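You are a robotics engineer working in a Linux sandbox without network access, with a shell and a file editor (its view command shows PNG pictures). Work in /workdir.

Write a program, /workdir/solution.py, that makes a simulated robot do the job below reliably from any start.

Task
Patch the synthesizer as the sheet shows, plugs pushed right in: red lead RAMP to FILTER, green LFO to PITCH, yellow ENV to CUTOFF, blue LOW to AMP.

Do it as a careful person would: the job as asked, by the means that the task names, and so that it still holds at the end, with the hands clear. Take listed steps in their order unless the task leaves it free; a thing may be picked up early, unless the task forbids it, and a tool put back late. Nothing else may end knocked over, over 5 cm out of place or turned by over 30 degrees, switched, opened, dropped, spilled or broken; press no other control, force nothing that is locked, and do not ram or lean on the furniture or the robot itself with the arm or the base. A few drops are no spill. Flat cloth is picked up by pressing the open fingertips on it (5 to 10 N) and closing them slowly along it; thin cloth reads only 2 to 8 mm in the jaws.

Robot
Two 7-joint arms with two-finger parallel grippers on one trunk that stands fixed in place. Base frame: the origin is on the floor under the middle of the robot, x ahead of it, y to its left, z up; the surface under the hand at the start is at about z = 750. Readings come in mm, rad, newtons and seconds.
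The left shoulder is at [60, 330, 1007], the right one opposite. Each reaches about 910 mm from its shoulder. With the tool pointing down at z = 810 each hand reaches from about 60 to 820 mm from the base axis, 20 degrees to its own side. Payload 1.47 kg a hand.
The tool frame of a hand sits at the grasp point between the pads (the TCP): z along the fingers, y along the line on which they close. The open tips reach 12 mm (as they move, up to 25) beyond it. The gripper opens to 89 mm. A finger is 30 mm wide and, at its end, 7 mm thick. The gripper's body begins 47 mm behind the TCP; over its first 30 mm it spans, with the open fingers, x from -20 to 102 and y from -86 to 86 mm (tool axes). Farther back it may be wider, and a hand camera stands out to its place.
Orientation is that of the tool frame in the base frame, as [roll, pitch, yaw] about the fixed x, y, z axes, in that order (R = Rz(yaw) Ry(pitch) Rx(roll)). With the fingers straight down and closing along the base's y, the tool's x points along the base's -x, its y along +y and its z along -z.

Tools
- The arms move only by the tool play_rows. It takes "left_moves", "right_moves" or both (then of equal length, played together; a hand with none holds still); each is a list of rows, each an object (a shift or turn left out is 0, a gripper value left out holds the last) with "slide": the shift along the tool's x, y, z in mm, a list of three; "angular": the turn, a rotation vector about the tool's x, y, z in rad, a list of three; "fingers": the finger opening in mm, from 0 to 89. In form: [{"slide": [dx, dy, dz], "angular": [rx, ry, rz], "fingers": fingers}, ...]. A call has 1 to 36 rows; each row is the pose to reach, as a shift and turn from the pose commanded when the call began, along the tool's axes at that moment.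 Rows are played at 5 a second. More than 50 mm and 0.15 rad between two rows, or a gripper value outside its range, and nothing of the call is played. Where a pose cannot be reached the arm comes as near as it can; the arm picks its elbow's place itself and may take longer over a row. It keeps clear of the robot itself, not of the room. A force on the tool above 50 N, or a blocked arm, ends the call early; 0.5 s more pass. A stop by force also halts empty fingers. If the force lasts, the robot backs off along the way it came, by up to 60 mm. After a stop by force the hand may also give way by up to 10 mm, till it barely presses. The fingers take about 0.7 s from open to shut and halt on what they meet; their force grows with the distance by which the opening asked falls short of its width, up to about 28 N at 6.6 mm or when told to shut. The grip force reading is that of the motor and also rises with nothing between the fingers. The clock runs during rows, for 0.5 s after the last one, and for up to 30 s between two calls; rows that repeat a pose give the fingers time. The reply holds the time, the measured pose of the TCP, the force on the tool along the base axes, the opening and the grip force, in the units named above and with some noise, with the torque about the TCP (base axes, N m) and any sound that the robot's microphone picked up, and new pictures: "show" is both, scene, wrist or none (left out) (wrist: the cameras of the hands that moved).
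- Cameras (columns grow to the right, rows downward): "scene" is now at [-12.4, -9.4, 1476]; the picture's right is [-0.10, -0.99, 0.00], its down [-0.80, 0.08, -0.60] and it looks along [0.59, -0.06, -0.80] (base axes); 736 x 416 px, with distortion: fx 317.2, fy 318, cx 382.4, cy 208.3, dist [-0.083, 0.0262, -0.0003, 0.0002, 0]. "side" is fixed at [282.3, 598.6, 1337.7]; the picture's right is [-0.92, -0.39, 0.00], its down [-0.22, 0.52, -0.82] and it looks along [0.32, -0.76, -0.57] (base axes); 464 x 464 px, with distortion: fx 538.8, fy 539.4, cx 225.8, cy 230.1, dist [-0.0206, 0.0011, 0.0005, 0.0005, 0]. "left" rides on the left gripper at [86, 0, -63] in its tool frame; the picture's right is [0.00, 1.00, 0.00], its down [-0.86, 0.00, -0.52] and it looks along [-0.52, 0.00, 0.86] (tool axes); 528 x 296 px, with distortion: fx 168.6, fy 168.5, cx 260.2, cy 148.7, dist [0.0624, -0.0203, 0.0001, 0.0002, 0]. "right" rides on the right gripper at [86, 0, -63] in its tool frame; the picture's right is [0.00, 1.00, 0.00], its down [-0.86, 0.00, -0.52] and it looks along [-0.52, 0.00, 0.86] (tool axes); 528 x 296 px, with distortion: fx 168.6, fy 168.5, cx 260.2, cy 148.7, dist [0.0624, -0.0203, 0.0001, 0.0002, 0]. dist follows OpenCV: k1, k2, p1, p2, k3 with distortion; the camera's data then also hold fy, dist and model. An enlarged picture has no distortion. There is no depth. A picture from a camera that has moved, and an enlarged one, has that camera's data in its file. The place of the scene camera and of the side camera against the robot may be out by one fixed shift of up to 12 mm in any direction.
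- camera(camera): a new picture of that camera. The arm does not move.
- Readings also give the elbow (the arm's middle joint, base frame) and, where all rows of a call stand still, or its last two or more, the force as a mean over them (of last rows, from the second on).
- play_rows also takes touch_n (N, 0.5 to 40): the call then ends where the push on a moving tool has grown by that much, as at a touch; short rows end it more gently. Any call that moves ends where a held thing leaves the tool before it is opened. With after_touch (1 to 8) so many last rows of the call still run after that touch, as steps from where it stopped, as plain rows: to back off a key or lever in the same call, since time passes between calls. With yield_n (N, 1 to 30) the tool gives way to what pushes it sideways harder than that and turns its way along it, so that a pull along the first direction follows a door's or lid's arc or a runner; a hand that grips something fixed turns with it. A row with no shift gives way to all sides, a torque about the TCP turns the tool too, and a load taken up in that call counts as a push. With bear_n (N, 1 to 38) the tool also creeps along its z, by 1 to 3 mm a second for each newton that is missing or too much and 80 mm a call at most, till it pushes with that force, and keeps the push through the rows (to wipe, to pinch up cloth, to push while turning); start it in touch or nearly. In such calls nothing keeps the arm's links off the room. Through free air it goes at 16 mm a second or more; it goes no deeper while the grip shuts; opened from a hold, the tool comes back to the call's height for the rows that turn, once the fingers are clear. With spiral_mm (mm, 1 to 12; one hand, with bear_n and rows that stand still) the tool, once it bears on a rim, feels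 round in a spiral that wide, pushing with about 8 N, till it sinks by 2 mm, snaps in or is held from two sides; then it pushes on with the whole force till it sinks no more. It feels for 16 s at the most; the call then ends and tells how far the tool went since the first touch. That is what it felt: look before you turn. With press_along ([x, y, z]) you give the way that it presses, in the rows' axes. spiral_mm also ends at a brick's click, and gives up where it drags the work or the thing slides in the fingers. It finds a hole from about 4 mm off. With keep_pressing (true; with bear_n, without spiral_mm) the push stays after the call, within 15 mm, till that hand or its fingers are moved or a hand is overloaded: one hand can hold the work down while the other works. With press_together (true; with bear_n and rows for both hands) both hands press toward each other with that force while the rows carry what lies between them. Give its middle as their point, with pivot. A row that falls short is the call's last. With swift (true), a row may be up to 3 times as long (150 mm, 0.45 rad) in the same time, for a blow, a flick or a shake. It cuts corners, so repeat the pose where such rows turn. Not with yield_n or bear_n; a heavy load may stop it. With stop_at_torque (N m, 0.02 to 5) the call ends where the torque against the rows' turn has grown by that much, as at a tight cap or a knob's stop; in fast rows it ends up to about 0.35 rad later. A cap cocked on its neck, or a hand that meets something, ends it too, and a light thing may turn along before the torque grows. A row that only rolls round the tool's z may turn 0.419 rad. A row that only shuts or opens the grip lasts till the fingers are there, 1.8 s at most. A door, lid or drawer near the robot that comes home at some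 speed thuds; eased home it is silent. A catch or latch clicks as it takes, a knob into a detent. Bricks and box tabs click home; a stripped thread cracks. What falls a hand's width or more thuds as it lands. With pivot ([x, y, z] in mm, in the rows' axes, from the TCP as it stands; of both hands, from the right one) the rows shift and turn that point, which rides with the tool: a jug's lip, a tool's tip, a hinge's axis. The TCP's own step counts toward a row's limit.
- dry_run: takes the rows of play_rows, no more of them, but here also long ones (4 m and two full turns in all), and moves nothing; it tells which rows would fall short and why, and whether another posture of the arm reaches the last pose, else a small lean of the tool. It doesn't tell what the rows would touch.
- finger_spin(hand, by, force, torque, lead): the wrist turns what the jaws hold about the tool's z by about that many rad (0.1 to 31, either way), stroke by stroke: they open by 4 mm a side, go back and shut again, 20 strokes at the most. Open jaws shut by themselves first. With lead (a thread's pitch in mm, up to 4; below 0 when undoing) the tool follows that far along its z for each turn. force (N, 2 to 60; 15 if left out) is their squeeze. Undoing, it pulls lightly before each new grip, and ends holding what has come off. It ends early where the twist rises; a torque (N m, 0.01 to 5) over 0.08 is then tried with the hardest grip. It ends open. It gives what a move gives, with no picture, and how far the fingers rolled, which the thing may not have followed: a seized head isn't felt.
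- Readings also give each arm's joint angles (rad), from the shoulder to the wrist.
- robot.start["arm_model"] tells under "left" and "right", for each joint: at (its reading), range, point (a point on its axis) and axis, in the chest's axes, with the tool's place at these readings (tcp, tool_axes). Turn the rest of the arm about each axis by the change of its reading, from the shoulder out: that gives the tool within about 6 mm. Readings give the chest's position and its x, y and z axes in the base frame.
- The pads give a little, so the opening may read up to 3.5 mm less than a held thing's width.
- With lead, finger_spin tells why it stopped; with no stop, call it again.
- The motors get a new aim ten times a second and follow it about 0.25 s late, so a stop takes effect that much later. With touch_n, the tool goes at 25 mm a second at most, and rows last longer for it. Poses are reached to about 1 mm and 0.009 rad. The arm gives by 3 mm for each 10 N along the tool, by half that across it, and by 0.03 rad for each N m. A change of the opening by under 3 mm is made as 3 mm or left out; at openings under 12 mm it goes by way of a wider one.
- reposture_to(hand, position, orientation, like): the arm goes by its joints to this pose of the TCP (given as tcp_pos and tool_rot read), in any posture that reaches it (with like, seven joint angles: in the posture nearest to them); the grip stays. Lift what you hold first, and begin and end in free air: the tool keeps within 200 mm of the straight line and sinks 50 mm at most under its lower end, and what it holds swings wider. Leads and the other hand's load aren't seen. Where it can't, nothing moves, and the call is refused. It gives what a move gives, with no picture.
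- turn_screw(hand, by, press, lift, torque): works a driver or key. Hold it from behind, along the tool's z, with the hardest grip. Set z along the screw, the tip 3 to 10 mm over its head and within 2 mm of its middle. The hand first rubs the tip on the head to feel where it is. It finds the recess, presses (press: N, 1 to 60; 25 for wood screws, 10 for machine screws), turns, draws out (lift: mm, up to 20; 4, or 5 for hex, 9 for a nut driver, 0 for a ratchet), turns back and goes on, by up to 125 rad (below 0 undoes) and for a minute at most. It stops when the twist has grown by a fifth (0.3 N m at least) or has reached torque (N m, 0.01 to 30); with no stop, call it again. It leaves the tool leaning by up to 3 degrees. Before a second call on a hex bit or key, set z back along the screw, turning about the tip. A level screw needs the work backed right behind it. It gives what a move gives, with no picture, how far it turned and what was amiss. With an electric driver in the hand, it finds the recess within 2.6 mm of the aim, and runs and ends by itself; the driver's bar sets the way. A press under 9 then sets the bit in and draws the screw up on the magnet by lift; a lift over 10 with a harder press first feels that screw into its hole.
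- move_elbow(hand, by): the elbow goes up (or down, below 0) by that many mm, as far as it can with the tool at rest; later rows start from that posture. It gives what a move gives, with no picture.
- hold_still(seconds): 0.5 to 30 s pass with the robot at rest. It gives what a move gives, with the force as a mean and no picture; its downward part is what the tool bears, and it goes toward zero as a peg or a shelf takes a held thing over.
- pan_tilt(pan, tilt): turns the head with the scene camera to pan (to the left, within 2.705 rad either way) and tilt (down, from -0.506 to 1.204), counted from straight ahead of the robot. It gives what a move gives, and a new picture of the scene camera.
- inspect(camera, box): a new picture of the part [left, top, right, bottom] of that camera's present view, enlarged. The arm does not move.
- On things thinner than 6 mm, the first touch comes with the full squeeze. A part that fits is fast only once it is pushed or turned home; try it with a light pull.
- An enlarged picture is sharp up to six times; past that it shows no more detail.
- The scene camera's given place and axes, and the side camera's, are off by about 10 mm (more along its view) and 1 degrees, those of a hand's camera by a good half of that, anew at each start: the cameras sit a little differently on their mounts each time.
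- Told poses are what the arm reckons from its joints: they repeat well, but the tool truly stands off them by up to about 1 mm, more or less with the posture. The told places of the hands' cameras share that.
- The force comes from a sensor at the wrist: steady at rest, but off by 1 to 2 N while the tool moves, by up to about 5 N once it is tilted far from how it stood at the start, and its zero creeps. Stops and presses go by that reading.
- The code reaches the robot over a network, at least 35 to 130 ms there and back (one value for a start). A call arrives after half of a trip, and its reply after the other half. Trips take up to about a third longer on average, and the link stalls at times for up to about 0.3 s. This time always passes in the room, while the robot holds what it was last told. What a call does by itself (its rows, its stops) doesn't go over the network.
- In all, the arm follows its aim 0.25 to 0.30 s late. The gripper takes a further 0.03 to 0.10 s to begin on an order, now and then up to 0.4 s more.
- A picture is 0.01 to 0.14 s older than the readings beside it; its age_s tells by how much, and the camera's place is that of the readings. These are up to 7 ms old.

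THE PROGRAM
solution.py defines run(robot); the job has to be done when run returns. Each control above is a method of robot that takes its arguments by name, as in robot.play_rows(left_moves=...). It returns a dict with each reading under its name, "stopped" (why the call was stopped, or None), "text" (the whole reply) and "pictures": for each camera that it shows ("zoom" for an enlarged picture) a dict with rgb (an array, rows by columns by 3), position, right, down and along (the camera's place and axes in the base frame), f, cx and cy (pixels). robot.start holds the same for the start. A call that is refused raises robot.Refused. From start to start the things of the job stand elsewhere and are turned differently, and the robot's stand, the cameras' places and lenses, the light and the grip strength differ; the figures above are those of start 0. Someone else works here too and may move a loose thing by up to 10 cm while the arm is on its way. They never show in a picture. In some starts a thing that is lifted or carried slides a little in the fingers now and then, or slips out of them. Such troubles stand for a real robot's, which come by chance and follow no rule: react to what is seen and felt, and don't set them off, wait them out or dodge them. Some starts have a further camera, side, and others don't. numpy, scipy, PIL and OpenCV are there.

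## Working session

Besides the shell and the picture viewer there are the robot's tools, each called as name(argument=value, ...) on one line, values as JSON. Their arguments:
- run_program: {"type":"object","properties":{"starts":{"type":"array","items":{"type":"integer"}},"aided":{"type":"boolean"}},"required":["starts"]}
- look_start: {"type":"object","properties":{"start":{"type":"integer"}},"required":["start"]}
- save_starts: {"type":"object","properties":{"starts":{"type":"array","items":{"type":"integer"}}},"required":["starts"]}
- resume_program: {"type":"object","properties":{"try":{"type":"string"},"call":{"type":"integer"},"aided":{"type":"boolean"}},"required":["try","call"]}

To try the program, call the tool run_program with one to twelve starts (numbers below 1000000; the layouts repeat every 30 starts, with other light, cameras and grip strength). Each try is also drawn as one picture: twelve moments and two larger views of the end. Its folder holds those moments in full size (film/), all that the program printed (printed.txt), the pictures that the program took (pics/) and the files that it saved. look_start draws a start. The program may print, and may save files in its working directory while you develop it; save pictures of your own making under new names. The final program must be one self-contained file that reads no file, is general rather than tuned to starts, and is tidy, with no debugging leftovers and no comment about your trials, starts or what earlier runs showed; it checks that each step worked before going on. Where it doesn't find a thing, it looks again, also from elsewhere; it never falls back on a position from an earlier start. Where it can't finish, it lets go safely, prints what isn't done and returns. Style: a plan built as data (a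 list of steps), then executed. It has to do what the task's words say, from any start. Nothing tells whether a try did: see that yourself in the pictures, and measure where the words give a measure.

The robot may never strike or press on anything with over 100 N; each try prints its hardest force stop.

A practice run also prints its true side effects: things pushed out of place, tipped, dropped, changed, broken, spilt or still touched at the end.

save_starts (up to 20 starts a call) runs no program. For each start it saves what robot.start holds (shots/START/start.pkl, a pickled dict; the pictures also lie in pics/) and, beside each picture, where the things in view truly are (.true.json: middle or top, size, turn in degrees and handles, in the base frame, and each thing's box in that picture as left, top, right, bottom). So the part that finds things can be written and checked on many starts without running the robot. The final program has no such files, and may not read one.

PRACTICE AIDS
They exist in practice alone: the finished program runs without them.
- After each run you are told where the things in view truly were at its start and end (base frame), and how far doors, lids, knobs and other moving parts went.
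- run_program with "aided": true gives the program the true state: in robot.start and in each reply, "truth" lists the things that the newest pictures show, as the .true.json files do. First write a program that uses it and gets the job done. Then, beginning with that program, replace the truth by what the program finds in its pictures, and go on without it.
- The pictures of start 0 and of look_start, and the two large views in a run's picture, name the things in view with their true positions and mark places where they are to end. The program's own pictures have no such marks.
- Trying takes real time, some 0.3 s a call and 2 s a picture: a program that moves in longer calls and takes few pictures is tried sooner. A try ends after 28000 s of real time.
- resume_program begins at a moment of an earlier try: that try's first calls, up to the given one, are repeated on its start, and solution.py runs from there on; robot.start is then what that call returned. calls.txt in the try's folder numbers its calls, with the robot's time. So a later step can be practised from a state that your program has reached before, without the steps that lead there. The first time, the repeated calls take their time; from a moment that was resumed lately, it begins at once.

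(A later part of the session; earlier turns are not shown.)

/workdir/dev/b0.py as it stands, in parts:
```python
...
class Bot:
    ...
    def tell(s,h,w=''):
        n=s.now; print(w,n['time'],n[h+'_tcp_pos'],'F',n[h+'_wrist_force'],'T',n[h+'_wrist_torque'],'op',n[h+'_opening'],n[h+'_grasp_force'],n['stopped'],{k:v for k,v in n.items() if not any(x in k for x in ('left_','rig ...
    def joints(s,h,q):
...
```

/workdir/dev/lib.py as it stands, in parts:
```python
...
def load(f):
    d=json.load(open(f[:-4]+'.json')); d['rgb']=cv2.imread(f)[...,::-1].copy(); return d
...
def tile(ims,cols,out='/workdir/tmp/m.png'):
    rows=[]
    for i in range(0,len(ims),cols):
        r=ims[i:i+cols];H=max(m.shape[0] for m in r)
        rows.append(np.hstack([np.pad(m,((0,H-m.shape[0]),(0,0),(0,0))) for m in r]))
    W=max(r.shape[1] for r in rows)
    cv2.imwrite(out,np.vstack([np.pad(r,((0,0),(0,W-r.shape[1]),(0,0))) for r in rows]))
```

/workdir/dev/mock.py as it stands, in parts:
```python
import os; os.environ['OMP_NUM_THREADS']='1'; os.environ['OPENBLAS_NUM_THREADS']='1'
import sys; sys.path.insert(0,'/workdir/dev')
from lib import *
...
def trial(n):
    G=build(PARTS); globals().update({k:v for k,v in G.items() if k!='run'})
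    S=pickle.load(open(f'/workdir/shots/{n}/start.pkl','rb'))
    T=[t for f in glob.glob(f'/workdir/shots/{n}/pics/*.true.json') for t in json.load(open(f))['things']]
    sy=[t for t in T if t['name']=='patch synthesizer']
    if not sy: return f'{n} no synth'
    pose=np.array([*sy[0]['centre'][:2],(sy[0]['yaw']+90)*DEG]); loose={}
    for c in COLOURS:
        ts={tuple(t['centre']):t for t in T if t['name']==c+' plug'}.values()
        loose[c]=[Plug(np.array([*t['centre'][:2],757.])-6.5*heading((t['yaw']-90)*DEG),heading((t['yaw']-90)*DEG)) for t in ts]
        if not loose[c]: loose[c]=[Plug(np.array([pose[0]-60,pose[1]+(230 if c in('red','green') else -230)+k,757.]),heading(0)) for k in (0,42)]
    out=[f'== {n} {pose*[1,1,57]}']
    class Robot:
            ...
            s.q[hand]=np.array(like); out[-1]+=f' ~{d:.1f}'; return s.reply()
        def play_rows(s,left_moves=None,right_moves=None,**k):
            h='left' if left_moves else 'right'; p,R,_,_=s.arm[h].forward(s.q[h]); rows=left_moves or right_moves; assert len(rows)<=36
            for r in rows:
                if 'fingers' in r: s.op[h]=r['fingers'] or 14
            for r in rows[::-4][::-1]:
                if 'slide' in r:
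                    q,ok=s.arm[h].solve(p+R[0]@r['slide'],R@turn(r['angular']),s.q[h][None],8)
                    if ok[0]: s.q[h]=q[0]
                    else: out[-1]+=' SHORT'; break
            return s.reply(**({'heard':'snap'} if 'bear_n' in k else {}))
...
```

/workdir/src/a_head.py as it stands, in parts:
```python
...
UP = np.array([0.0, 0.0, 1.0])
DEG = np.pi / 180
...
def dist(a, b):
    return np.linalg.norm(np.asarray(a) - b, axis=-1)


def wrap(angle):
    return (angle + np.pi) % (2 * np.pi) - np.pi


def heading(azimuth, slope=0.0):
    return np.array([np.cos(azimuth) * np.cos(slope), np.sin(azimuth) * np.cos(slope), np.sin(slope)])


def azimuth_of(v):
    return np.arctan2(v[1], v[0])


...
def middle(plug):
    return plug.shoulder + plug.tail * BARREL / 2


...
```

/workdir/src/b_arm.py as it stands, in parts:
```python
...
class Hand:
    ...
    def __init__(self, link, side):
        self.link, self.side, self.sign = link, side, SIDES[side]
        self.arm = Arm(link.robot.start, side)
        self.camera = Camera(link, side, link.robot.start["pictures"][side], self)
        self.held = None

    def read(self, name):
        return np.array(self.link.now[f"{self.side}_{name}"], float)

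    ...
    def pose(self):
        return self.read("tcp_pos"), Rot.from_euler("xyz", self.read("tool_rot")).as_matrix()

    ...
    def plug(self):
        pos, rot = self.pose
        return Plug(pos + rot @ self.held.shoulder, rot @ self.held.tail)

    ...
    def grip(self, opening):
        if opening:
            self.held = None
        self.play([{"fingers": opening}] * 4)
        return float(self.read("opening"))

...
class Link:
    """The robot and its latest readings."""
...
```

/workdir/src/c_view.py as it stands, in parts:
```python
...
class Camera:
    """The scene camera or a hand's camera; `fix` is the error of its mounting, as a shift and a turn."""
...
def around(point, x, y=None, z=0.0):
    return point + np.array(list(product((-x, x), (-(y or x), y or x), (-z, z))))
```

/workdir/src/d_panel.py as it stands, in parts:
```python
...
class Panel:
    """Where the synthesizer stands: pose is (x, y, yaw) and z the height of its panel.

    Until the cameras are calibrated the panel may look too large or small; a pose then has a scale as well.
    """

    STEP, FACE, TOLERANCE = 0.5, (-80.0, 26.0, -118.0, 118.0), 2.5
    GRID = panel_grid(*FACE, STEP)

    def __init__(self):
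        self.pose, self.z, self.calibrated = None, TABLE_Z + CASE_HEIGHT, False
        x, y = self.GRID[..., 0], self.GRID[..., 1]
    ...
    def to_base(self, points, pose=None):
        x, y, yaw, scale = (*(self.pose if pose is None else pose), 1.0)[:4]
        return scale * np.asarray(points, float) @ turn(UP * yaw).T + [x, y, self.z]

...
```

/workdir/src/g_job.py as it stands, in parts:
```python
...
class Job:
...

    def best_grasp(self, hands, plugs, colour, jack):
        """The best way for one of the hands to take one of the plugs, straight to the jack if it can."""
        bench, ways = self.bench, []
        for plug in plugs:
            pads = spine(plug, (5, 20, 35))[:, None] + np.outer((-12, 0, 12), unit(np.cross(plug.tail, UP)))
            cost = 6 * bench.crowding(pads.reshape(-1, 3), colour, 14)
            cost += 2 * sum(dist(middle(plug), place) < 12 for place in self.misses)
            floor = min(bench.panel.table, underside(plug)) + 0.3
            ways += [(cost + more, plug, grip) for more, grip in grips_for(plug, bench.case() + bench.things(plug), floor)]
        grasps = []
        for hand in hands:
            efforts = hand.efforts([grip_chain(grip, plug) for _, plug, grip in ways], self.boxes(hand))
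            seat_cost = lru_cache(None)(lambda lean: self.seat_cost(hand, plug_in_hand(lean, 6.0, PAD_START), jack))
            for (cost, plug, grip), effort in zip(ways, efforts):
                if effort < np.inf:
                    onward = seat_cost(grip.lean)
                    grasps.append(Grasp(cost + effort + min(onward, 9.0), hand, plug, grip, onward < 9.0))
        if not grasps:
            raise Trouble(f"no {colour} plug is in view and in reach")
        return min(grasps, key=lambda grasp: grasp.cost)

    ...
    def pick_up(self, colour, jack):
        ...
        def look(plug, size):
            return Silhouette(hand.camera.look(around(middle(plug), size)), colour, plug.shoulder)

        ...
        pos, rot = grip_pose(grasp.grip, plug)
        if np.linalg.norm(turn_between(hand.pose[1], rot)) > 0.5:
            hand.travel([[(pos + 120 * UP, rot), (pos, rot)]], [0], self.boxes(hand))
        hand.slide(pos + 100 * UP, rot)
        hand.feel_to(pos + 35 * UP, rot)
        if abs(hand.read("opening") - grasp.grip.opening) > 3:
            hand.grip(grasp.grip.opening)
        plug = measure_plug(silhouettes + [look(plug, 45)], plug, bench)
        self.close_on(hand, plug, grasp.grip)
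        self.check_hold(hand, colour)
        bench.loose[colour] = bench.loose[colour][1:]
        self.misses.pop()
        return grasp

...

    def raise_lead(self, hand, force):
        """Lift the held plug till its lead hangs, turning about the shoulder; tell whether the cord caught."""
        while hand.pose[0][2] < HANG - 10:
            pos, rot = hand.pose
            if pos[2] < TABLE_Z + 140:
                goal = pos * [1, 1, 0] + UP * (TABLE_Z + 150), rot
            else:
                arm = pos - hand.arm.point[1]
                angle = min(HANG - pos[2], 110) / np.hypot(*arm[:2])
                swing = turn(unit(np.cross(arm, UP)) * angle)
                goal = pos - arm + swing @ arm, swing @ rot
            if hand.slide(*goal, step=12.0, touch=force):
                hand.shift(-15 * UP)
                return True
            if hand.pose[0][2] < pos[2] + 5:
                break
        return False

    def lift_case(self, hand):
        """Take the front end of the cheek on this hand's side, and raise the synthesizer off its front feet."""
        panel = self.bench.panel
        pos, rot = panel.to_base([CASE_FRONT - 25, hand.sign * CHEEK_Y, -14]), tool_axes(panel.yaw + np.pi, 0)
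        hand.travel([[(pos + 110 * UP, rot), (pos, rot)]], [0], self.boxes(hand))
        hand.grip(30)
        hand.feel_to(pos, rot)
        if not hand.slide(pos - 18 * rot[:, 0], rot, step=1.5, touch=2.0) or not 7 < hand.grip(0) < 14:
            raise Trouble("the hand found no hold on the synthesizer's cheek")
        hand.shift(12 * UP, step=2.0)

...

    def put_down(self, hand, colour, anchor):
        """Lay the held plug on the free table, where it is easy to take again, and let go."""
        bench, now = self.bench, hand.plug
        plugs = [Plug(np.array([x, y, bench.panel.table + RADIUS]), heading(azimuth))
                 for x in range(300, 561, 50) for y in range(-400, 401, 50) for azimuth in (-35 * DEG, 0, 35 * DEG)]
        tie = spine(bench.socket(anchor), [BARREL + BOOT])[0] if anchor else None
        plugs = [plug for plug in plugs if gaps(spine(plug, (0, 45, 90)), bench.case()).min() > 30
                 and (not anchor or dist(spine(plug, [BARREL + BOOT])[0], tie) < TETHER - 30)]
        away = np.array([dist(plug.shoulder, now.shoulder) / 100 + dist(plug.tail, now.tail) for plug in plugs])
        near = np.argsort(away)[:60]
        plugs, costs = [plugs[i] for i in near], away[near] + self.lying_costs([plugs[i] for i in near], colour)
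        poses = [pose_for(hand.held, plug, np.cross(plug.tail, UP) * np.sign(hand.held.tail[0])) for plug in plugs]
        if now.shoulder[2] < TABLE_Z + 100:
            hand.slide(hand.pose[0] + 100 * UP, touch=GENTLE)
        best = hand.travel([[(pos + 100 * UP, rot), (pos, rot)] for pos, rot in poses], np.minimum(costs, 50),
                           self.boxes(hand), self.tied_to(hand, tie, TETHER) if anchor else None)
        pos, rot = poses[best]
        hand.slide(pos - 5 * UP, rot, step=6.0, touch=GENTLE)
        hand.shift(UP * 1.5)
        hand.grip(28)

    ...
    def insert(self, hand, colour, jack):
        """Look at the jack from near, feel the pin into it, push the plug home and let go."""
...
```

```bash
cd /workdir; cat > src/z_dev.py <<'E'


# ---- development hooks
import pickle as _pickle, time as _time, traceback as _tb
np.set_printoptions(precision=1, suppress=True, linewidth=220)
_S = dict(n=0, out=None, calls=None, views=[], job=None, tag='', truth=[])
def _say(*a):
    if _S['out'] is None: _S['out'] = open('out.txt', 'w')
    j = _S['job']; print(f"[{_S['n']} {j.link.now['time'] if j else 0:.0f}]", *a, file=_S['out'], flush=True)
_call = Link.call
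def _logged(self, name, **k):
    if _S['calls'] is None: _S['calls'] = open('calls.log', 'w')
    _S['n'] += 1
    try: r = _call(self, name, **k)
    except Refusal as e:
        _S['n'] -= 1; _say('REFUSED', str(e)[:160]); raise
    h = k.get('hand') or ('left' if 'left_moves' in k else 'right' if 'right_moves' in k else None)
    if 'truth' in r and r.get('pictures'): _S['truth'] = r['truth']
    line = f"{_S['n']} {r.get('time')} {_S['tag']} {name} "
    if h: line += f"{h[0]} {r[h+'_tcp_pos']} F{r[h+'_wrist_force']} op {r[h+'_opening']} {r[h+'_grasp_force']} q{np.round(r[h+'_joint angles'],1)} {({a:b for a,b in k.items() if a in ('touch_n','bear_n')}) or ''} {r.get('heard') or ''} {(r['stopped'] or '')[:110]} {[v for a,v in r.items() if 'since the' in a] or ''}"
    print(line, file=_S['calls'], flush=True)
    if h and (r.get('heard') or (r['stopped'] and 'as much as was asked' not in r['stopped'])): _say('  *', line[len(str(_S['n'])):].replace('stopped in row', 'row')[:260])
    return r
Link.call = _logged
_look = Camera.look
def _looked(self, points=None):
    v = _look(self, points); j = _S['job']; v.n = _S['n']
    _S['views'].append(dict(n=_S['n'], tag=_S['tag'], cam=self.name, fix=self.fix.copy(), truth=_S['truth'], pose=self.hand.pose if self.hand else None,
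                            held=tuple(self.hand.held) if self.hand and self.hand.held else None, panel=(j.bench.panel.pose, j.bench.panel.z)))
    _pickle.dump(_S['views'], open('views.pkl', 'wb')); return v
Camera.look = _looked
def _err(plug, colour):
    ts = [t for t in _S['truth'] if t['name'] == colour + ' plug']
    if not ts: return ''
    c = plug.shoulder + 6.5 * plug.tail; t = min(ts, key=lambda t: dist(t['centre'], c)); a = heading((t['yaw'] - 90) * DEG)
    d = c - t['centre']
    if t['tilt'] < 30: return f"err {d} tilt {t['tilt']}/{np.arccos(plug.tail[2])/DEG:.0f}"
    return f"err along/across/z {np.array([d@a, d@np.cross(UP,a), d[2]])} yaw {wrap(azimuth_of(plug.tail)-azimuth_of(a))/DEG:.0f} slope {90-t['tilt']}/{np.arcsin(plug.tail[2])/DEG:.0f}"
def _hook(owner, name, after=None, before=None):
    f = getattr(owner, name)
    def g(j, *a, **k):
        tag = _S['tag']; _S['tag'] = name
        if owner is Job: _S['job'] = j
        try:
            if before: before(j, *a)
            r = f(j, *a, **k)
            if after: after(j, r, *a)
            return r
        finally: _S['tag'] = tag
    setattr(owner, name, g)
def _snap(j, *a):
    if DEV_PICS: j.scene.look(around(j.bench.panel.to_base([-80, 0, 60]), 200, 380)); _say('  pic', _S['tag'])
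def _perr(j):
    t = [t for t in _S['truth'] if t['name'] == 'patch synthesizer']; p = j.bench.panel
    return f"perr {p.to_base([1,0,0])[:2]-t[0]['centre'][:2]} {p.yaw/DEG-t[0]['yaw']-90:.1f}" if t else ''
def _surveyed(j, r):
    b = j.bench
    if _S.get('last') != _S['n']: _say('survey', b.panel.pose * [1, 1, 57.3], list(b.seated), {c: [(p.shoulder[:2].round().tolist(), round(azimuth_of(p.tail) / DEG)) for p in ps] for c, ps in b.loose.items() if ps})
    _S['last'] = _S['n']
_hook(Job, 'let_go'); _hook(Job, 'survey', _surveyed)
_hook(Job, 'calibrate', lambda j, r: _say('calibrated', j.bench.panel.pose * [1, 1, 57.3], round(j.bench.panel.z, 1), [c.fix * [1, 1, 1, 57, 57, 57] for c in [j.scene] + [h.camera for h in j.hands]]))
_hook(Panel, 'calibrate', lambda p, r, s: _say('  cal', round(r, 2), [len(x[1]) for x in s]))
_hook(Job, 'plug_in', before=lambda j, *a: (_say('== ', *a), _S.update(colour=a[0])))
_hook(Job, 'pick_up')
_hook(Job, 'best_grasp', lambda j, g, *a: _say(f"  grasp {g.hand.side} lean {g.grip.lean/DEG:.0f} {g.grip[1:]} cost {g.cost:.1f} {'' if g.direct else 'RELOC'}", g.plug.shoulder, g.plug.tail * 10, _err(g.plug, a[2])))
_hook(Job, 'close_on', lambda j, r, h, p, g: _say('  shut', h.read('opening'), h.read('grasp_force'), _err(p, _S['colour']), 'dz', (middle(h.plug) - middle(p))))
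_hook(Job, 'check_hold', lambda j, r, h, c: _say('  hold', _err(h.plug, c)))
_hook(Job, 'locate', lambda j, r, c, *a: c.hand and _say('  locate', j.bench.panel.pose * [1, 1, 57.3], _perr(j)))
_hook(Job, 'raise_lead', lambda j, r, h, f: (_say('  raised', f, 'CAUGHT' if r else '', h.pose[0]), _snap(j)))
_hook(Job, 'lift_case', lambda j, r, h: _say('  case lifted', h.read('opening'), h.read('wrist_force')))
_hook(Job, 'lay_out', lambda j, r, *a: (_say('  laid', r), _snap(j)))
_hook(Job, 'carry', lambda j, r, h, *a: (_say('  carried az', round(azimuth_of(h.pose[1][:, 2]) / DEG), h.joints), _snap(j)))
_hook(Job, 'put_down', lambda j, r, h, *a: _say('  put down', h.pose[0]))
_hook(Job, 'insert', lambda j, r, *a: _say('  inserted'))
_print = print
def print(*a, **k):
    if 'file' not in k: _say('!!', *a)
    _print(*a, **k)
DEV_PICS = True
E
cat > dev/mk.sh <<'E'
#!/bin/bash
cd /workdir; cat src/a_head.py src/b_arm.py src/c_view.py src/d_panel.py src/e_plugs.py src/f_bench.py src/g_job.py "$@" > solution.py; python3 -m py_compile solution.py; wc -l solution.py
E
chmod +x dev/mk.sh; dev/mk.sh src/z_dev.py
```

```text
1466 solution.py
```

run_program(starts=[0,20,11], aided=true)

```text
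start 0: the program ran to its end; ended at 136 s after 74 calls; force stops 0; side effects: none; picture: runs/012_start0/film.png
truly, at the start (base frame, mm): red patch lead middle [630.0, 198.0, 753.0]; red plug middle [500.0, 211.0, 757.0], turned 94.0 degrees; red plug middle [502.0, 170.0, 757.0], turned 94.0 degrees; green patch lead middle [491.0, 71.0, 753.0]; green plug middle [379.0, 50.0, 757.0], turned 89.0 degrees; green plug middle [378.0, 8.0, 757.0], turned 89.0 degrees; yellow patch lead middle [658.0, -267.0, 753.0]; yellow plug middle [530.0, -249.0, 757.0], turned 90.0 degrees; yellow plug middle [530.0, -291.0, 757.0], turned 90.0 degrees; blue patch lead middle [694.0, -401.0, 753.0]; blue plug middle [571.0, -355.0, 757.0], turned 78.0 degrees; blue plug middle [562.0, -396.0, 757.0], turned 79.0 degrees; synthesizer level knob middle [581.0, -176.0, 814.0], turned to 135.0 degrees (shut 0.0, open 270.0); synthesizer decay knob middle [581.0, -120.0, 814.0], turned to 135.0 degrees (shut 0.0, open 270.0); synthesizer tune knob middle [580.0, -8.0, 814.0], turned to 135.0 degrees (shut 0.0, open 270.0); patch synthesizer middle [525.0, -92.0, 779.0], turned -90.0 degrees
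truly, at the end (base frame, mm): red patch lead middle [517.0, 255.0, 754.0]; red plug middle [446.0, 154.0, 758.0], turned 145.0 degrees; red plug middle [454.0, 142.0, 757.0], turned 139.0 degrees; green patch lead middle [491.0, 71.0, 753.0]; green plug middle [379.0, 50.0, 757.0], turned 89.0 degrees; green plug middle [378.0, 8.0, 757.0], turned 89.0 degrees; yellow patch lead middle [658.0, -267.0, 753.0]; yellow plug middle [530.0, -249.0, 757.0], turned 90.0 degrees; yellow plug middle [530.0, -291.0, 757.0], turned 90.0 degrees; blue patch lead middle [694.0, -401.0, 753.0]; blue plug middle [571.0, -355.0, 757.0], turned 78.0 degrees; blue plug middle [562.0, -396.0, 757.0], turned 79.0 degrees; synthesizer level knob middle [581.0, -176.0, 814.0], turned to 135.0 degrees (shut 0.0, open 270.0)
truly, parts that move: synthesizer level knob turns from 0 (shut) to 270 (open) degrees: 135 at the start, 135 to 135 on the way, 135 at the end; synthesizer decay knob turns from 0 (shut) to 270 (open) degrees: 135 at the start, 135 to 135 on the way, 135 at the end; synthesizer tune knob turns from 0 (shut) to 270 (open) degrees: 135 at the start, 135 to 135 on the way, 135 at the end; synthesizer speed knob turns from 0 (shut) to 270 (open) degrees: 135 at the start, 135 to 135 on the way, 135 at the end
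push a red plug into RAMP: the left camera does not show the panel
push a red plug into RAMP: no red plug is in view and in reach
push a red plug into RAMP: no red plug is in view and in reach
push a red plug into RAMP: no red plug is in view and in reach
push a red plug into RAMP: no red plug is in view and in reach
push a red plug into RAMP: no red plug is in view and in reach
push a red plug into RAMP: no red plug is in view and in reach
push a red plug into RAMP: no red plug is in view and in reach
Not done: push a red plug into RAMP; push a red plug into FILTER; push a green plug into LFO; push a green plug into PITCH; push a yellow plug into ENV; push a yellow plug into CUTOFF; push a blue plug into LOW; push a blue plug into AMP

start 20: the program ran to its end; ended at 621 s after 324 calls; force stops 0; side effects: red patch a is still touched; picture: runs/012_start20/film.png
truly, at the start (base frame, mm): red patch lead middle [707.0, 194.0, 753.0]; red plug middle [605.0, 278.0, 757.0], turned 60.0 degrees; red plug middle [584.0, 242.0, 757.0], turned 60.0 degrees; green patch lead middle [596.0, 143.0, 753.0]; green plug middle [468.0, 173.0, 757.0], turned 86.0 degrees; green plug middle [465.0, 131.0, 757.0], turned 86.0 degrees; yellow patch lead middle [664.0, -216.0, 753.0]; yellow plug middle [536.0, -197.0, 757.0], turned 90.0 degrees; yellow plug middle [536.0, -239.0, 757.0], turned 90.0 degrees; blue patch lead middle [502.0, -273.0, 753.0]; blue plug middle [391.0, -204.0, 757.0], turned 67.0 degrees; blue plug middle [374.0, -242.0, 757.0], turned 67.0 degrees; synthesizer level knob middle [587.0, -126.0, 814.0], turned to 135.0 degrees (shut 0.0, open 270.0); synthesizer decay knob middle [587.0, -70.0, 814.0], turned to 135.0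 degrees (shut 0.0, open 270.0); synthesizer tune knob middle [589.0, 42.0, 814.0], turned to 135.0 degrees (shut 0.0, open 270.0); patch synthesizer middle [532.0, -41.0, 779.0], turned -91.0 degrees
truly, at the end (base frame, mm): red patch lead middle [664.0, 287.0, 757.0]; red plug middle [552.0, 254.0, 760.0], turned 121.0 degrees; red plug middle [558.0, 211.0, 758.0], turned 103.0 degrees; green patch lead middle [596.0, 138.0, 753.0]; green plug middle [468.0, 162.0, 757.0], turned 82.0 degrees; green plug middle [465.0, 131.0, 757.0], turned 86.0 degrees; yellow patch lead middle [664.0, -216.0, 753.0]; yellow plug middle [536.0, -197.0, 757.0], turned 90.0 degrees; yellow plug middle [536.0, -239.0, 757.0], turned 90.0 degrees; blue patch lead middle [502.0, -273.0, 753.0]; blue plug middle [391.0, -204.0, 757.0], turned 67.0 degrees; blue plug middle [374.0, -242.0, 757.0], turned 67.0 degrees; synthesizer tune knob middle [589.0, 42.0, 814.0], turned to 135.0 degrees (shut 0.0, open 270.0); synthesizer speed knob middle [588.0, -14.0, 814.0], turned to 135.0 degrees (shut 0.0, open 270.0); patch synthesizer middle [532.0, -41.0, 779.0], turned -91.0 degrees; synthesizer decay knob middle [587.0, -70.0, 814.0], turned to 135.0 degrees (shut 0.0, open 270.0)
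truly, parts that move: synthesizer level knob turns from 0 (shut) to 270 (open) degrees: 135 at the start, 135 to 135 on the way, 135 at the end; synthesizer decay knob turns from 0 (shut) to 270 (open) degrees: 135 at the start, 135 to 135 on the way, 135 at the end; synthesizer tune knob turns from 0 (shut) to 270 (open) degrees: 135 at the start, 135 to 135 on the way, 135 at the end; synthesizer speed knob turns from 0 (shut) to 270 (open) degrees: 135 at the start, 135 to 135 on the way, 135 at the end
push a red plug into RAMP: the left camera does not show the panel
push a red plug into RAMP: the left camera does not show the panel
push a red plug into RAMP: the left camera does not show the panel
push a red plug into RAMP: the left camera does not show the panel
push a red plug into RAMP: the left camera does not show the panel
push a red plug into RAMP: the left camera does not show the panel
push a red plug into RAMP: the left camera does not show the panel
Not done: push a red plug into RAMP; push a red plug into FILTER; push a green plug into LFO; push a green plug into PITCH; push a yellow plug into ENV; push a yellow plug into CUTOFF; push a blue plug into LOW; push a blue plug into AMP

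start 11: the program ran to its end; ended at 518 s after 272 calls; force stops 0; side effects: red patch is still touched; picture: runs/012_start11/film.png
truly, at the start (base frame, mm): red patch lead middle [712.0, 278.0, 753.0]; red plug middle [582.0, 259.0, 757.0], turned 107.0 degrees; red plug middle [595.0, 219.0, 757.0], turned 107.0 degrees; green patch lead middle [799.0, 139.0, 753.0]; green plug middle [671.0, 171.0, 757.0], turned 85.0 degrees; green plug middle [668.0, 129.0, 757.0], turned 85.0 degrees; yellow patch lead middle [685.0, -209.0, 754.0]; yellow plug middle [555.0, -191.0, 757.0], turned 92.0 degrees; yellow plug middle [554.0, -221.0, 757.0], turned 88.0 degrees; blue patch lead middle [705.0, -251.0, 754.0]; blue plug middle [577.0, -280.0, 757.0], turned 108.0 degrees; blue plug middle [593.0, -319.0, 757.0], turned 113.0 degrees; synthesizer tune knob middle [687.0, 46.0, 814.0], turned to 135.0 degrees (shut 0.0, open 270.0); synthesizer level knob middle [678.0, -122.0, 814.0], turned to 135.0 degrees (shut 0.0, open 270.0); synthesizer speed knob middle [684.0, -10.0, 814.0], turned to 135.0 degrees (shut 0.0, open 270.0); patch synthesizer middle [626.0, -35.0, 779.0], turned -93.0 degrees
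truly, at the end (base frame, mm): red patch lead middle [619.0, 301.0, 770.0]; red plug middle [525.0, 229.0, 757.0], turned -69.0 degrees; red plug middle [558.0, 210.0, 757.0], turned -75.0 degrees; green patch lead middle [799.0, 139.0, 753.0]; green plug middle [672.0, 163.0, 757.0], turned 89.0 degrees; green plug middle [668.0, 129.0, 757.0], turned 85.0 degrees; yellow patch lead middle [685.0, -209.0, 754.0]; yellow plug middle [555.0, -191.0, 757.0], turned 92.0 degrees; yellow plug middle [554.0, -221.0, 757.0], turned 88.0 degrees; blue patch lead middle [705.0, -251.0, 754.0]; blue plug middle [577.0, -280.0, 757.0], turned 108.0 degrees; blue plug middle [593.0, -319.0, 757.0], turned 113.0 degrees; synthesizer tune knob middle [687.0, 46.0, 814.0], turned to 135.0 degrees (shut 0.0, open 270.0); synthesizer speed knob middle [684.0, -10.0, 814.0], turned to 135.0 degrees (shut 0.0, open 270.0); patch synthesizer middle [626.0, -35.0, 779.0], turned -93.0 degrees; synthesizer decay knob middle [681.0, -66.0, 814.0], turned to 135.0 degrees (shut 0.0, open 270.0)
truly, parts that move: synthesizer tune knob turns from 0 (shut) to 270 (open) degrees: 135 at the start, 135 to 135 on the way, 135 at the end; synthesizer level knob turns from 0 (shut) to 270 (open) degrees: 135 at the start, 135 to 135 on the way, 135 at the end; synthesizer speed knob turns from 0 (shut) to 270 (open) degrees: 135 at the start, 135 to 135 on the way, 135 at the end; synthesizer decay knob turns from 0 (shut) to 270 (open) degrees: 135 at the start, 135 to 135 on the way, 135 at the end
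push a red plug into RAMP: the left camera does not show the panel
push a red plug into RAMP: a finger came down on something beside the plug
push a red plug into RAMP: a finger came down on something beside the plug
push a red plug into RAMP: a finger came down on something beside the plug
push a red plug into RAMP: the left camera does not show the panel
push a red plug into RAMP: the left camera does not show the panel
push a red plug into RAMP: the left camera does not show the panel
push a red plug into RAMP: the left camera does not show the panel
Not done: push a red plug into RAMP; push a red plug into FILTER; push a green plug into LFO; push a green plug into PITCH; push a yellow plug into ENV; push a yellow plug into CUTOFF; push a blue plug into LOW; push a blue plug into AMP
```

```bash
cd /workdir; head -24 runs/012_start0/out.txt | cut -c1-250; head -18 runs/012_start20/out.txt | cut -c1-250;  head -30 runs/012_start11/out.txt | cut -c1-250; cat > tmp/v.py <<'E'
import sys; sys.path.insert(0,'/workdir/dev')
from lib import *
# usage: v.py cols scale run:n,n,tag ...
cols,sc=int(sys.argv[1]),float(sys.argv[2]); ims=[]
for a in sys.argv[3:]:
    run,sel=a.split(':'); run='/workdir/runs/'+run.replace('_','_start'); V=pickle.load(open(run+'/views.pkl','rb'))
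    for v in V:
        ok=False
        for s in sel.split(','):
            if s==str(v['n']) or s==v['tag'] or s==v['tag']+'.'+v['cam']: ok=True
            if '-' in s and int(s.split('-')[0])<=v['n']<=int(s.split('-')[1]): ok=True
        if ok:
            im=cv2.imread(f"{run}/pics/{v['n']:03d}_zoom.png"); k=sc*528/im.shape[1]; im=cv2.resize(im,(int(528*sc),int(296*sc)),interpolation=cv2.INTER_AREA if k<1 else cv2.INTER_CUBIC)
            cv2.putText(im,f"{a.split(':')[0][4:]}:{v['n']} {v['tag']}",(3,13),0,.45,(0,255,255)); ims.append(im)
tile(ims,cols)
E
python3 tmp/v.py 3 1 012_0:24-75
```

```text
[33 57]   cal 1.17 [10, 9, 8, 8, 9, 9, 9]
[33 57]   cal 1.15 [10, 9, 8, 8, 9, 9, 9]
[33 57]   cal 1.04 [20, 18, 17, 16, 18, 17, 18]
[33 57] calibrated [524.8 -91.4   0.6] 805.6 [array([ 5.4, -0. ,  1.6,  0.3,  0.3, -0.3]), array([-5.9, -1.1, 12.7, -0.8, -0.2,  0.1]), array([ 1.7,  1.5, -1.8, -0.1,  0.8, -0.1])]
[35 57] survey [524.9 -91.6   0.6] [] {'red': [([495.0, 211.0], 2), ([499.0, 169.0], 4)], 'green': [([372.0, 49.0], -1), ([372.0, 8.0], -2)], 'yellow': [([521.0, -247.0], 5), ([524.0, -290.0], 4)], 'blue': [([566.0, -352.0], -10), ([559.0, -394.0], -
[35 57] ==  red RAMP FILTER
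[35 57]   grasp left lean 9 (0.0, 28, 6.0) cost 0.0  [495.3 210.9 756.5] [10.   0.4  0.2] err along/across/z [ 1.8  0.  -0.3] yaw -2 slope 0/1
[41 66]   grasp left lean 9 (0.0, 28, 6.0) cost 2.0  [491.8 210.9 756.6] [10.   0.7  0.1] err along/across/z [-1.7  0.4 -0.3] yaw -0 slope 0/1
[48 78]   shut 13.9 28.1 err along/across/z [-1.6  0.3 -0.4] yaw -0 slope 0/0 dz [ 0. -0.  1.]
[49 78]   hold err along/across/z [-1.6  0.3  0.6] yaw 0 slope 0/0
[53 99]   raised 4.0  [ 486.5  220.  1207.6]
[54 99]   pic raise_lead
[59 110]   laid [430.2 335.6 756.6]
[60 110]   pic lay_out
[62 114]   carried az 16 [ 0.5  0.4  0.6  2.2 -1.8  1.5  2.5]
[63 114]   pic carry
[69 125]   put down [470.2 164.1 792.5]
[69 125] !! push a red plug into RAMP: the left camera does not show the panel
[74 135] survey [525.  -91.6   0.6] [] {'green': [([372.0, 49.0], -1), ([372.0, 8.0], -1)], 'yellow': [([520.0, -247.0], 6), ([523.0, -289.0], 4)], 'blue': [([566.0, -352.0], -10), ([560.0, -394.0], -9)]}
[74 135] ==  red RAMP FILTER
[74 135] !! push a red plug into RAMP: no red plug is in view and in reach
[74 135] ==  red RAMP FILTER
[74 135] !! push a red plug into RAMP: no red plug is in view and in reach
[74 135] ==  red RAMP FILTER
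[33 54]   cal 1.18 [10, 9, 10, 9, 8, 10, 9]
[33 54]   cal 1.16 [10, 9, 10, 9, 8, 10, 9]
[33 54]   cal 0.9 [20, 18, 16, 18, 17, 18, 17]
[33 54] calibrated [531.7 -40.9  -0.6] 806.4 [array([ -4.8,  -3.6, -18.2,   0.1,   0.4,  -0. ]), array([ 1.7, -2.1, -3.2, -0.1, -0.3, -0.3]), array([ 2.9,  5.2,  8.5, -0.3, -0.3, -0.2])]
[35 54] survey [531.6 -41.   -0.6] [] {'red': [([601.0, 282.0], -28), ([580.0, 246.0], -32)], 'green': [([464.0, 173.0], -3), ([460.0, 132.0], -5)], 'yellow': [([532.0, -236.0], 1), ([531.0, -195.0], 0)], 'blue': [([372.0, -239.0], -22), ([389.0, -20
[35 54] ==  red RAMP FILTER
[35 54]   grasp left lean 9 (0.0, 28, 6.0) cost 0.0  [600.6 281.7 758.7] [ 8.8 -4.7 -0.4] err along/across/z [0.8 1.2 1.4] yaw 2 slope 0/-2
[41 63]   grasp left lean 9 (0.0, 28, 6.0) cost 2.0  [600.6 281.8 757.3] [ 8.7 -5.   0. ] err along/across/z [0.8 1.1 0.3] yaw 0 slope 0/0
[48 75]   shut 14.1 28.1 err along/across/z [0.8 1.  0.3] yaw 0 slope 0/0 dz [-0.2 -0.4 -0.4]
[49 75]   hold err along/across/z [ 0.8  0.5 -0.2] yaw 0 slope 0/0
[53 96]   raised 4.0  [ 595.8  271.9 1208.2]
[54 96]   pic raise_lead
[59 107]   laid [445.2 388.  757.4]
[60 107]   pic lay_out
[62 111]   carried az 15 [ 0.1  0.3  0.9  2.3 -1.9  1.4  2.5]
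[63 111]   pic carry
[69 123]   put down [471.4 264.4 778.4]
[69 123] !! push a red plug into RAMP: the left camera does not show the panel
[33 55]   cal 1.39 [10, 9, 9, 7, 8, 9, 9]
[33 55]   cal 1.4 [10, 9, 9, 7, 8, 9, 9]
[33 55]   cal 1.12 [20, 18, 17, 14, 17, 19, 17]
[33 55] calibrated [626.  -34.3  -3. ] 805.8 [array([  4.7,   4.4, -13.3,  -1.1,   0.1,  -0.5]), array([ 5.9,  1.3, -6.6, -0.6,  0.1,  0.8]), array([-2.2,  0.5,  1.9, -0.3,  0.1, -0.7])]
[35 55] survey [626.  -34.3  -3. ] [] {'red': [([594.0, 220.0], 15), ([582.0, 259.0], 16)], 'green': [([669.0, 171.0], -5), ([666.0, 130.0], -3)], 'yellow': [([549.0, -188.0], 2), ([549.0, -218.0], -1)], 'blue': [([575.0, -279.0], 19), ([590.0, -318.
[35 55] ==  red RAMP FILTER
[35 55]   grasp left lean 9 (0.0, 28, 6.0) cost 0.0  [594.  219.6 757. ] [ 9.6  2.7 -0.1] err along/across/z [ 5.7  0.7 -0.1] yaw -2 slope 0/-0
[41 64]   grasp left lean 9 (0.0, 28, 6.0) cost 2.0  [587.9 215.7 756.8] [9.6 2.9 0.2] err along/across/z [-1.2 -1.1 -0.1] yaw 0 slope 0/1
[48 77]   shut 14.0 26.3 err along/across/z [-1.1 -1.  -0.2] yaw 0 slope 0/0 dz [-0.1  0.2  0.7]
[49 77]   hold err along/across/z [-1.1 -0.8  0.5] yaw -1 slope 0/0
[53 97]   raised 4.0  [ 584.4  228.7 1208.5]
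[54 97]   pic raise_lead
[59 110]   laid [558.3 398.  756.8]
[60 110]   pic lay_out
[62 113]   carried az 12 [ 0.5  0.4  0.3  2.1 -2.   1.1  2.5]
[63 113]   pic carry
[69 125]   put down [569.9 213.8 789.9]
[69 125] !! push a red plug into RAMP: the left camera does not show the panel
[74 135] survey [626.  -34.3  -3. ] [] {'red': [([569.0, 174.0], 72)], 'green': [([670.0, 171.0], -3), ([666.0, 130.0], -3)], 'yellow': [([550.0, -218.0], -2), ([549.0, -188.0], 2)], 'blue': [([575.0, -279.0], 20), ([590.0, -318.0], 21)]}
[74 135] ==  red RAMP FILTER
[74 135]   grasp left lean 9 (0.0, 28, 3.5) cost 1.3  [569.1 174.1 762. ] [ 3.   9.4 -1.8] err along/across/z [0.8 3.1 3.9] yaw -11 slope 0/-10
[80 143]   grasp left lean 9 (0.0, 28, 6.0) cost 2.0  [573.1 170.  756.7] [1.4 9.9 0.5] err along/across/z [-2.5 -0.3  0. ] yaw -1 slope 0/3
[85 152] !! push a red plug into RAMP: a finger came down on something beside the plug
[90 162] survey [626.  -34.3  -3. ] [] {'red': [([571.0, 172.0], 71)], 'green': [([670.0, 171.0], -3), ([666.0, 130.0], -3)], 'yellow': [([550.0, -188.0], 2), ([550.0, -218.0], -2)], 'blue': [([575.0, -279.0], 20), ([590.0, -318.0], 21)]}
[90 162] ==  red RAMP FILTER
[90 162]   grasp left lean 21 (0.0, 28, 6.0) cost 2.8  [570.7 172.1 761. ] [ 3.2  9.4 -1.4] err along/across/z [0.9 2.3 3.1] yaw -11 slope 0/-8
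[96 170]   grasp left lean 9 (0.0, 28, 6.0) cost 4.0  [574.2 167.8 756.7] [1.6 9.9 0. ] err along/across/z [-2.7 -0.6 -0.3] yaw -1 slope 0/0
[101 178] !! push a red plug into RAMP: a finger came down on something beside the plug
[106 188] survey [626.  -34.3  -3. ] [] {'red': [([573.0, 172.0], 77)], 'green': [([670.0, 171.0], -3), ([666.0, 130.0], -3)], 'yellow': [([549.0, -188.0], 2), ([550.0, -218.0], -2)], 'blue': [([575.0, -279.0], 20), ([590.0, -318.0], 21)]}
[106 188] ==  red RAMP FILTER[ WARN:0@0.012] global loadsave.cpp:275 findDecoder imread_('/workdir/runs/012_start0/pics/024_zoom.png'): can't open/read file: check file path/integrity
Traceback (most recent call last):
  File "/workdir/tmp/v.py", line 13, in <module>
    im=cv2.imread(f"{run}/pics/{v['n']:03d}_zoom.png"); k=sc*528/im.shape[1]; im=cv2.resize(im,(int(528*sc),int(296*sc)),interpolation=cv2.INTER_AREA if k<1 else cv2.INTER_CUBIC)
                                                                 ^^^^^^^^
AttributeError: 'NoneType' object has no attribute 'shape'
```

View /workdir/tmp/m.png

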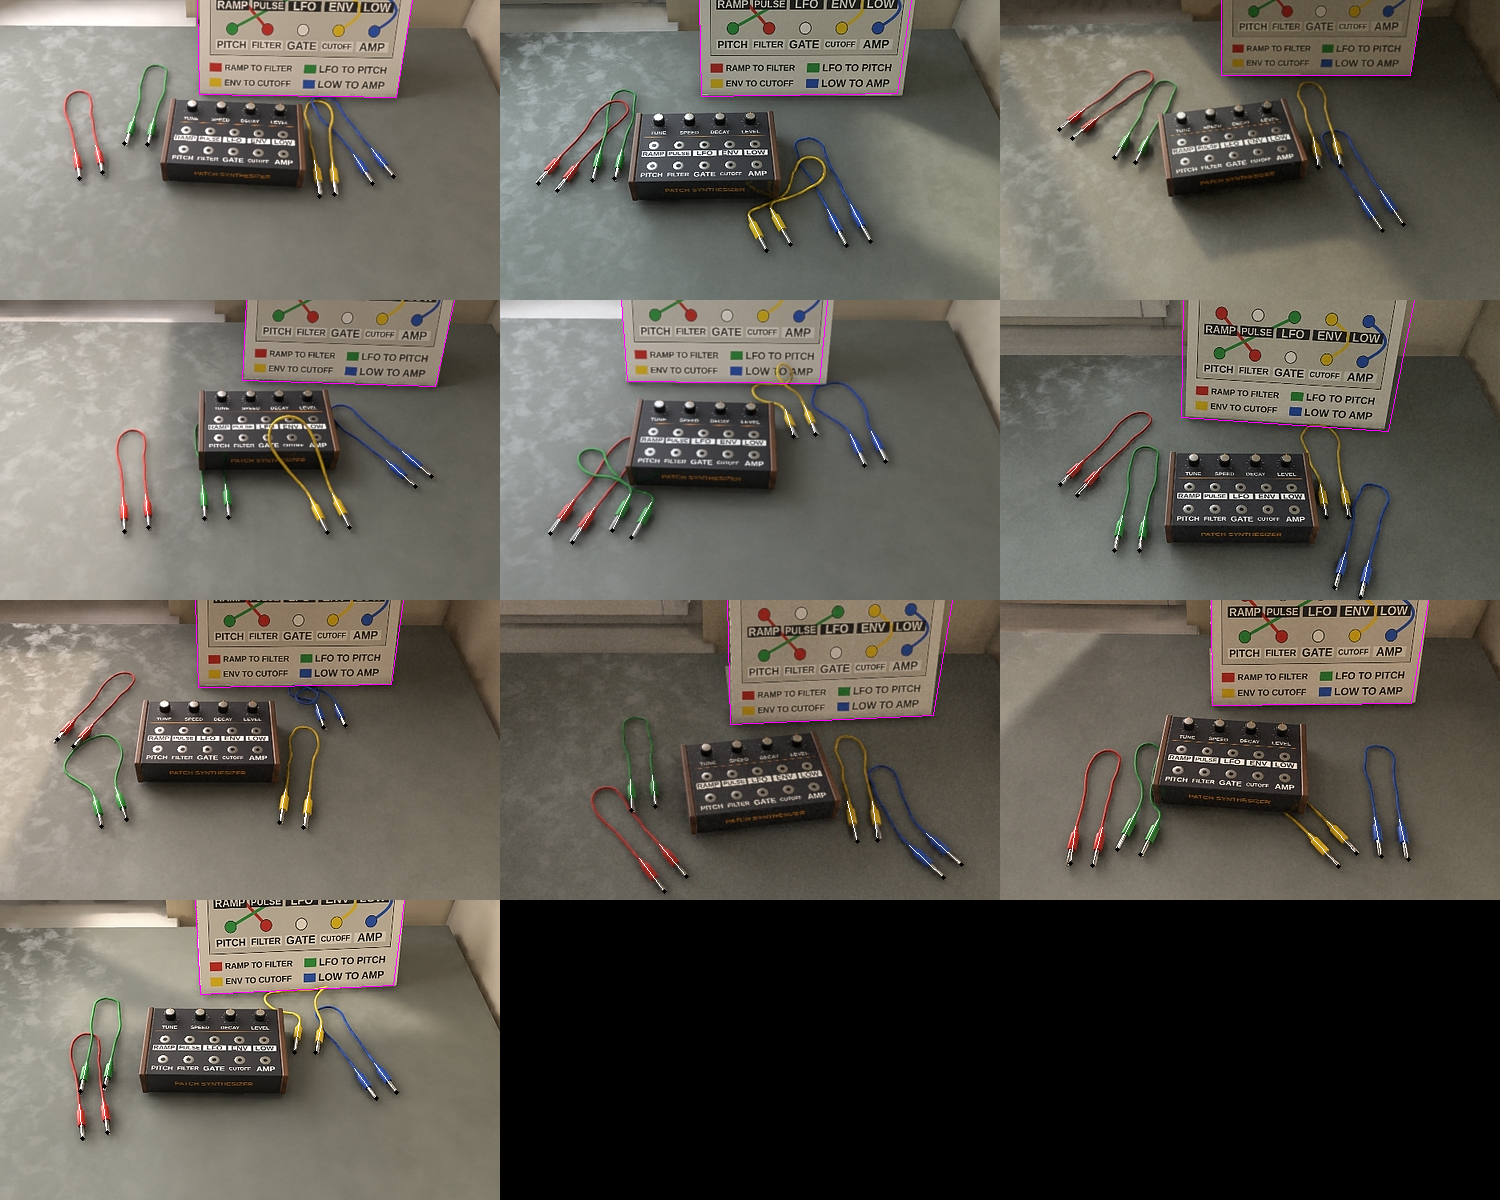

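```bash
cd /workdir; ls runs/012_start0/pics | grep png | tr '\n' ' '; head -12 runs/012_start0/calls.txt | cut -c1-150; head -12 runs/012_start0/calls.log | cut -c1-100; python3 -c "
import pickle; print([v['n'] for v in pickle.load(open('runs/012_start0/views.pkl','rb'))])"; tail -2 runs/012_start0/calls.txt | cut -c1-100
```

```text
000_left.png 000_right.png 000_scene.png 000_side.png 006_scene.png 009_zoom.png 010_zoom.png 015_zoom.png 018_zoom.png 022_zoom.png 030_zoom.png 033_zoom.png 037_zoom.png 042_zoom.png 043_zoom.png 048_zoom.png 050_zoom.png 054_zoom.png 061_zoom.png 069_zoom.png 077_zoom.png 081_zoom.png 082_zoom.png 093_zoom.png 094_zoom.png 1 3.5 s reposture_to
2 4.3 s play_rows
3 8.2 s reposture_to
4 9.1 s play_rows
5 10.2 s pan_tilt
6 12.0 s play_rows
7 13.8 s play_rows
8 13.9 s inspect
9 16.4 s inspect
10 20.8 s reposture_to
11 21.6 s play_rows
12 21.7 s inspect
1 3.5 let_go reposture_to l [339.4, 345.2, 1129.8] F[0.0, 0.0, -0.1] op 88.8 0.1 q[-0.1 -0.6  0.   2
2 4.3 let_go play_rows l [339.6, 345.1, 1129.7] F[0.2, -0.1, -0.1] op 88.8 0.0 q[-0.1 -0.6  0.   2.1
3 8.2 let_go reposture_to r [340.4, -345.1, 1129.7] F[0.1, -0.7, -0.4] op 88.8 0.0 q[ 0.1 -0.6 -0.1 
4 9.1 let_go play_rows r [340.5, -345.2, 1129.6] F[0.1, -0.6, -0.4] op 88.8 0.2 q[ 0.1 -0.6 -0.1  2.
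5 10.2 calibrate pan_tilt 
6 12.0 calibrate play_rows l [339.6, 345.1, 1129.7] F[0.1, 0.0, 0.1] op 29.7 0.1 q[-0.1 -0.6  0.   2
7 13.8 calibrate play_rows r [339.5, -344.9, 1129.9] F[0.0, -0.6, -0.3] op 29.7 0.0 q[ 0.1 -0.6 -0.1
8 None calibrate inspect 
9 None locate inspect 
10 20.8 calibrate reposture_to l [464.6, 40.0, 897.1] F[0.0, 0.1, 0.1] op 29.7 0.1 q[ 0.   0.1  0.3 
11 21.6 calibrate play_rows l [464.8, 40.2, 897.4] F[0.1, 0.1, 0.1] op 29.7 0.0 q[ 0.   0.1  0.3  2.
12 None calibrate inspect 
[8, 9, 12, 15, 18, 24, 27, 30, 34, 35, 39, 41, 44, 49, 54, 60, 63, 64, 73, 74]
73 135.2 s inspect
74 135.8 s inspect
```

```bash
cd /workdir; cat >> dev/lib.py <<'E'
def views(run):
    run='/workdir/runs/'+run.replace('_','_start'); V=pickle.load(open(run+'/views.pkl','rb')); F=sorted(glob.glob(run+'/pics/*_zoom.png'),key=lambda f:int(f.split('/')[-1].split('_')[0]))
    for v,f in zip(V,F[-len(V):] if len(F)>len(V)+1 else F): v['file']=f
    return [v for v in V if 'file' in v]
E
python3 - <<'E'
p='/workdir/tmp/v.py'; s=open(p).read()
s=s.replace("""run='/workdir/runs/'+run.replace('_','_start'); V=pickle.load(open(run+'/views.pkl','rb'))""","V=views(run)").replace("""f"{run}/pics/{v['n']:03d}_zoom.png\"""","v['file']")
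open(p,'w').write(s)
E
python3 tmp/v.py 3 1 012_0:44-75 012_20:64 && echo ok
```

```text
ok
```

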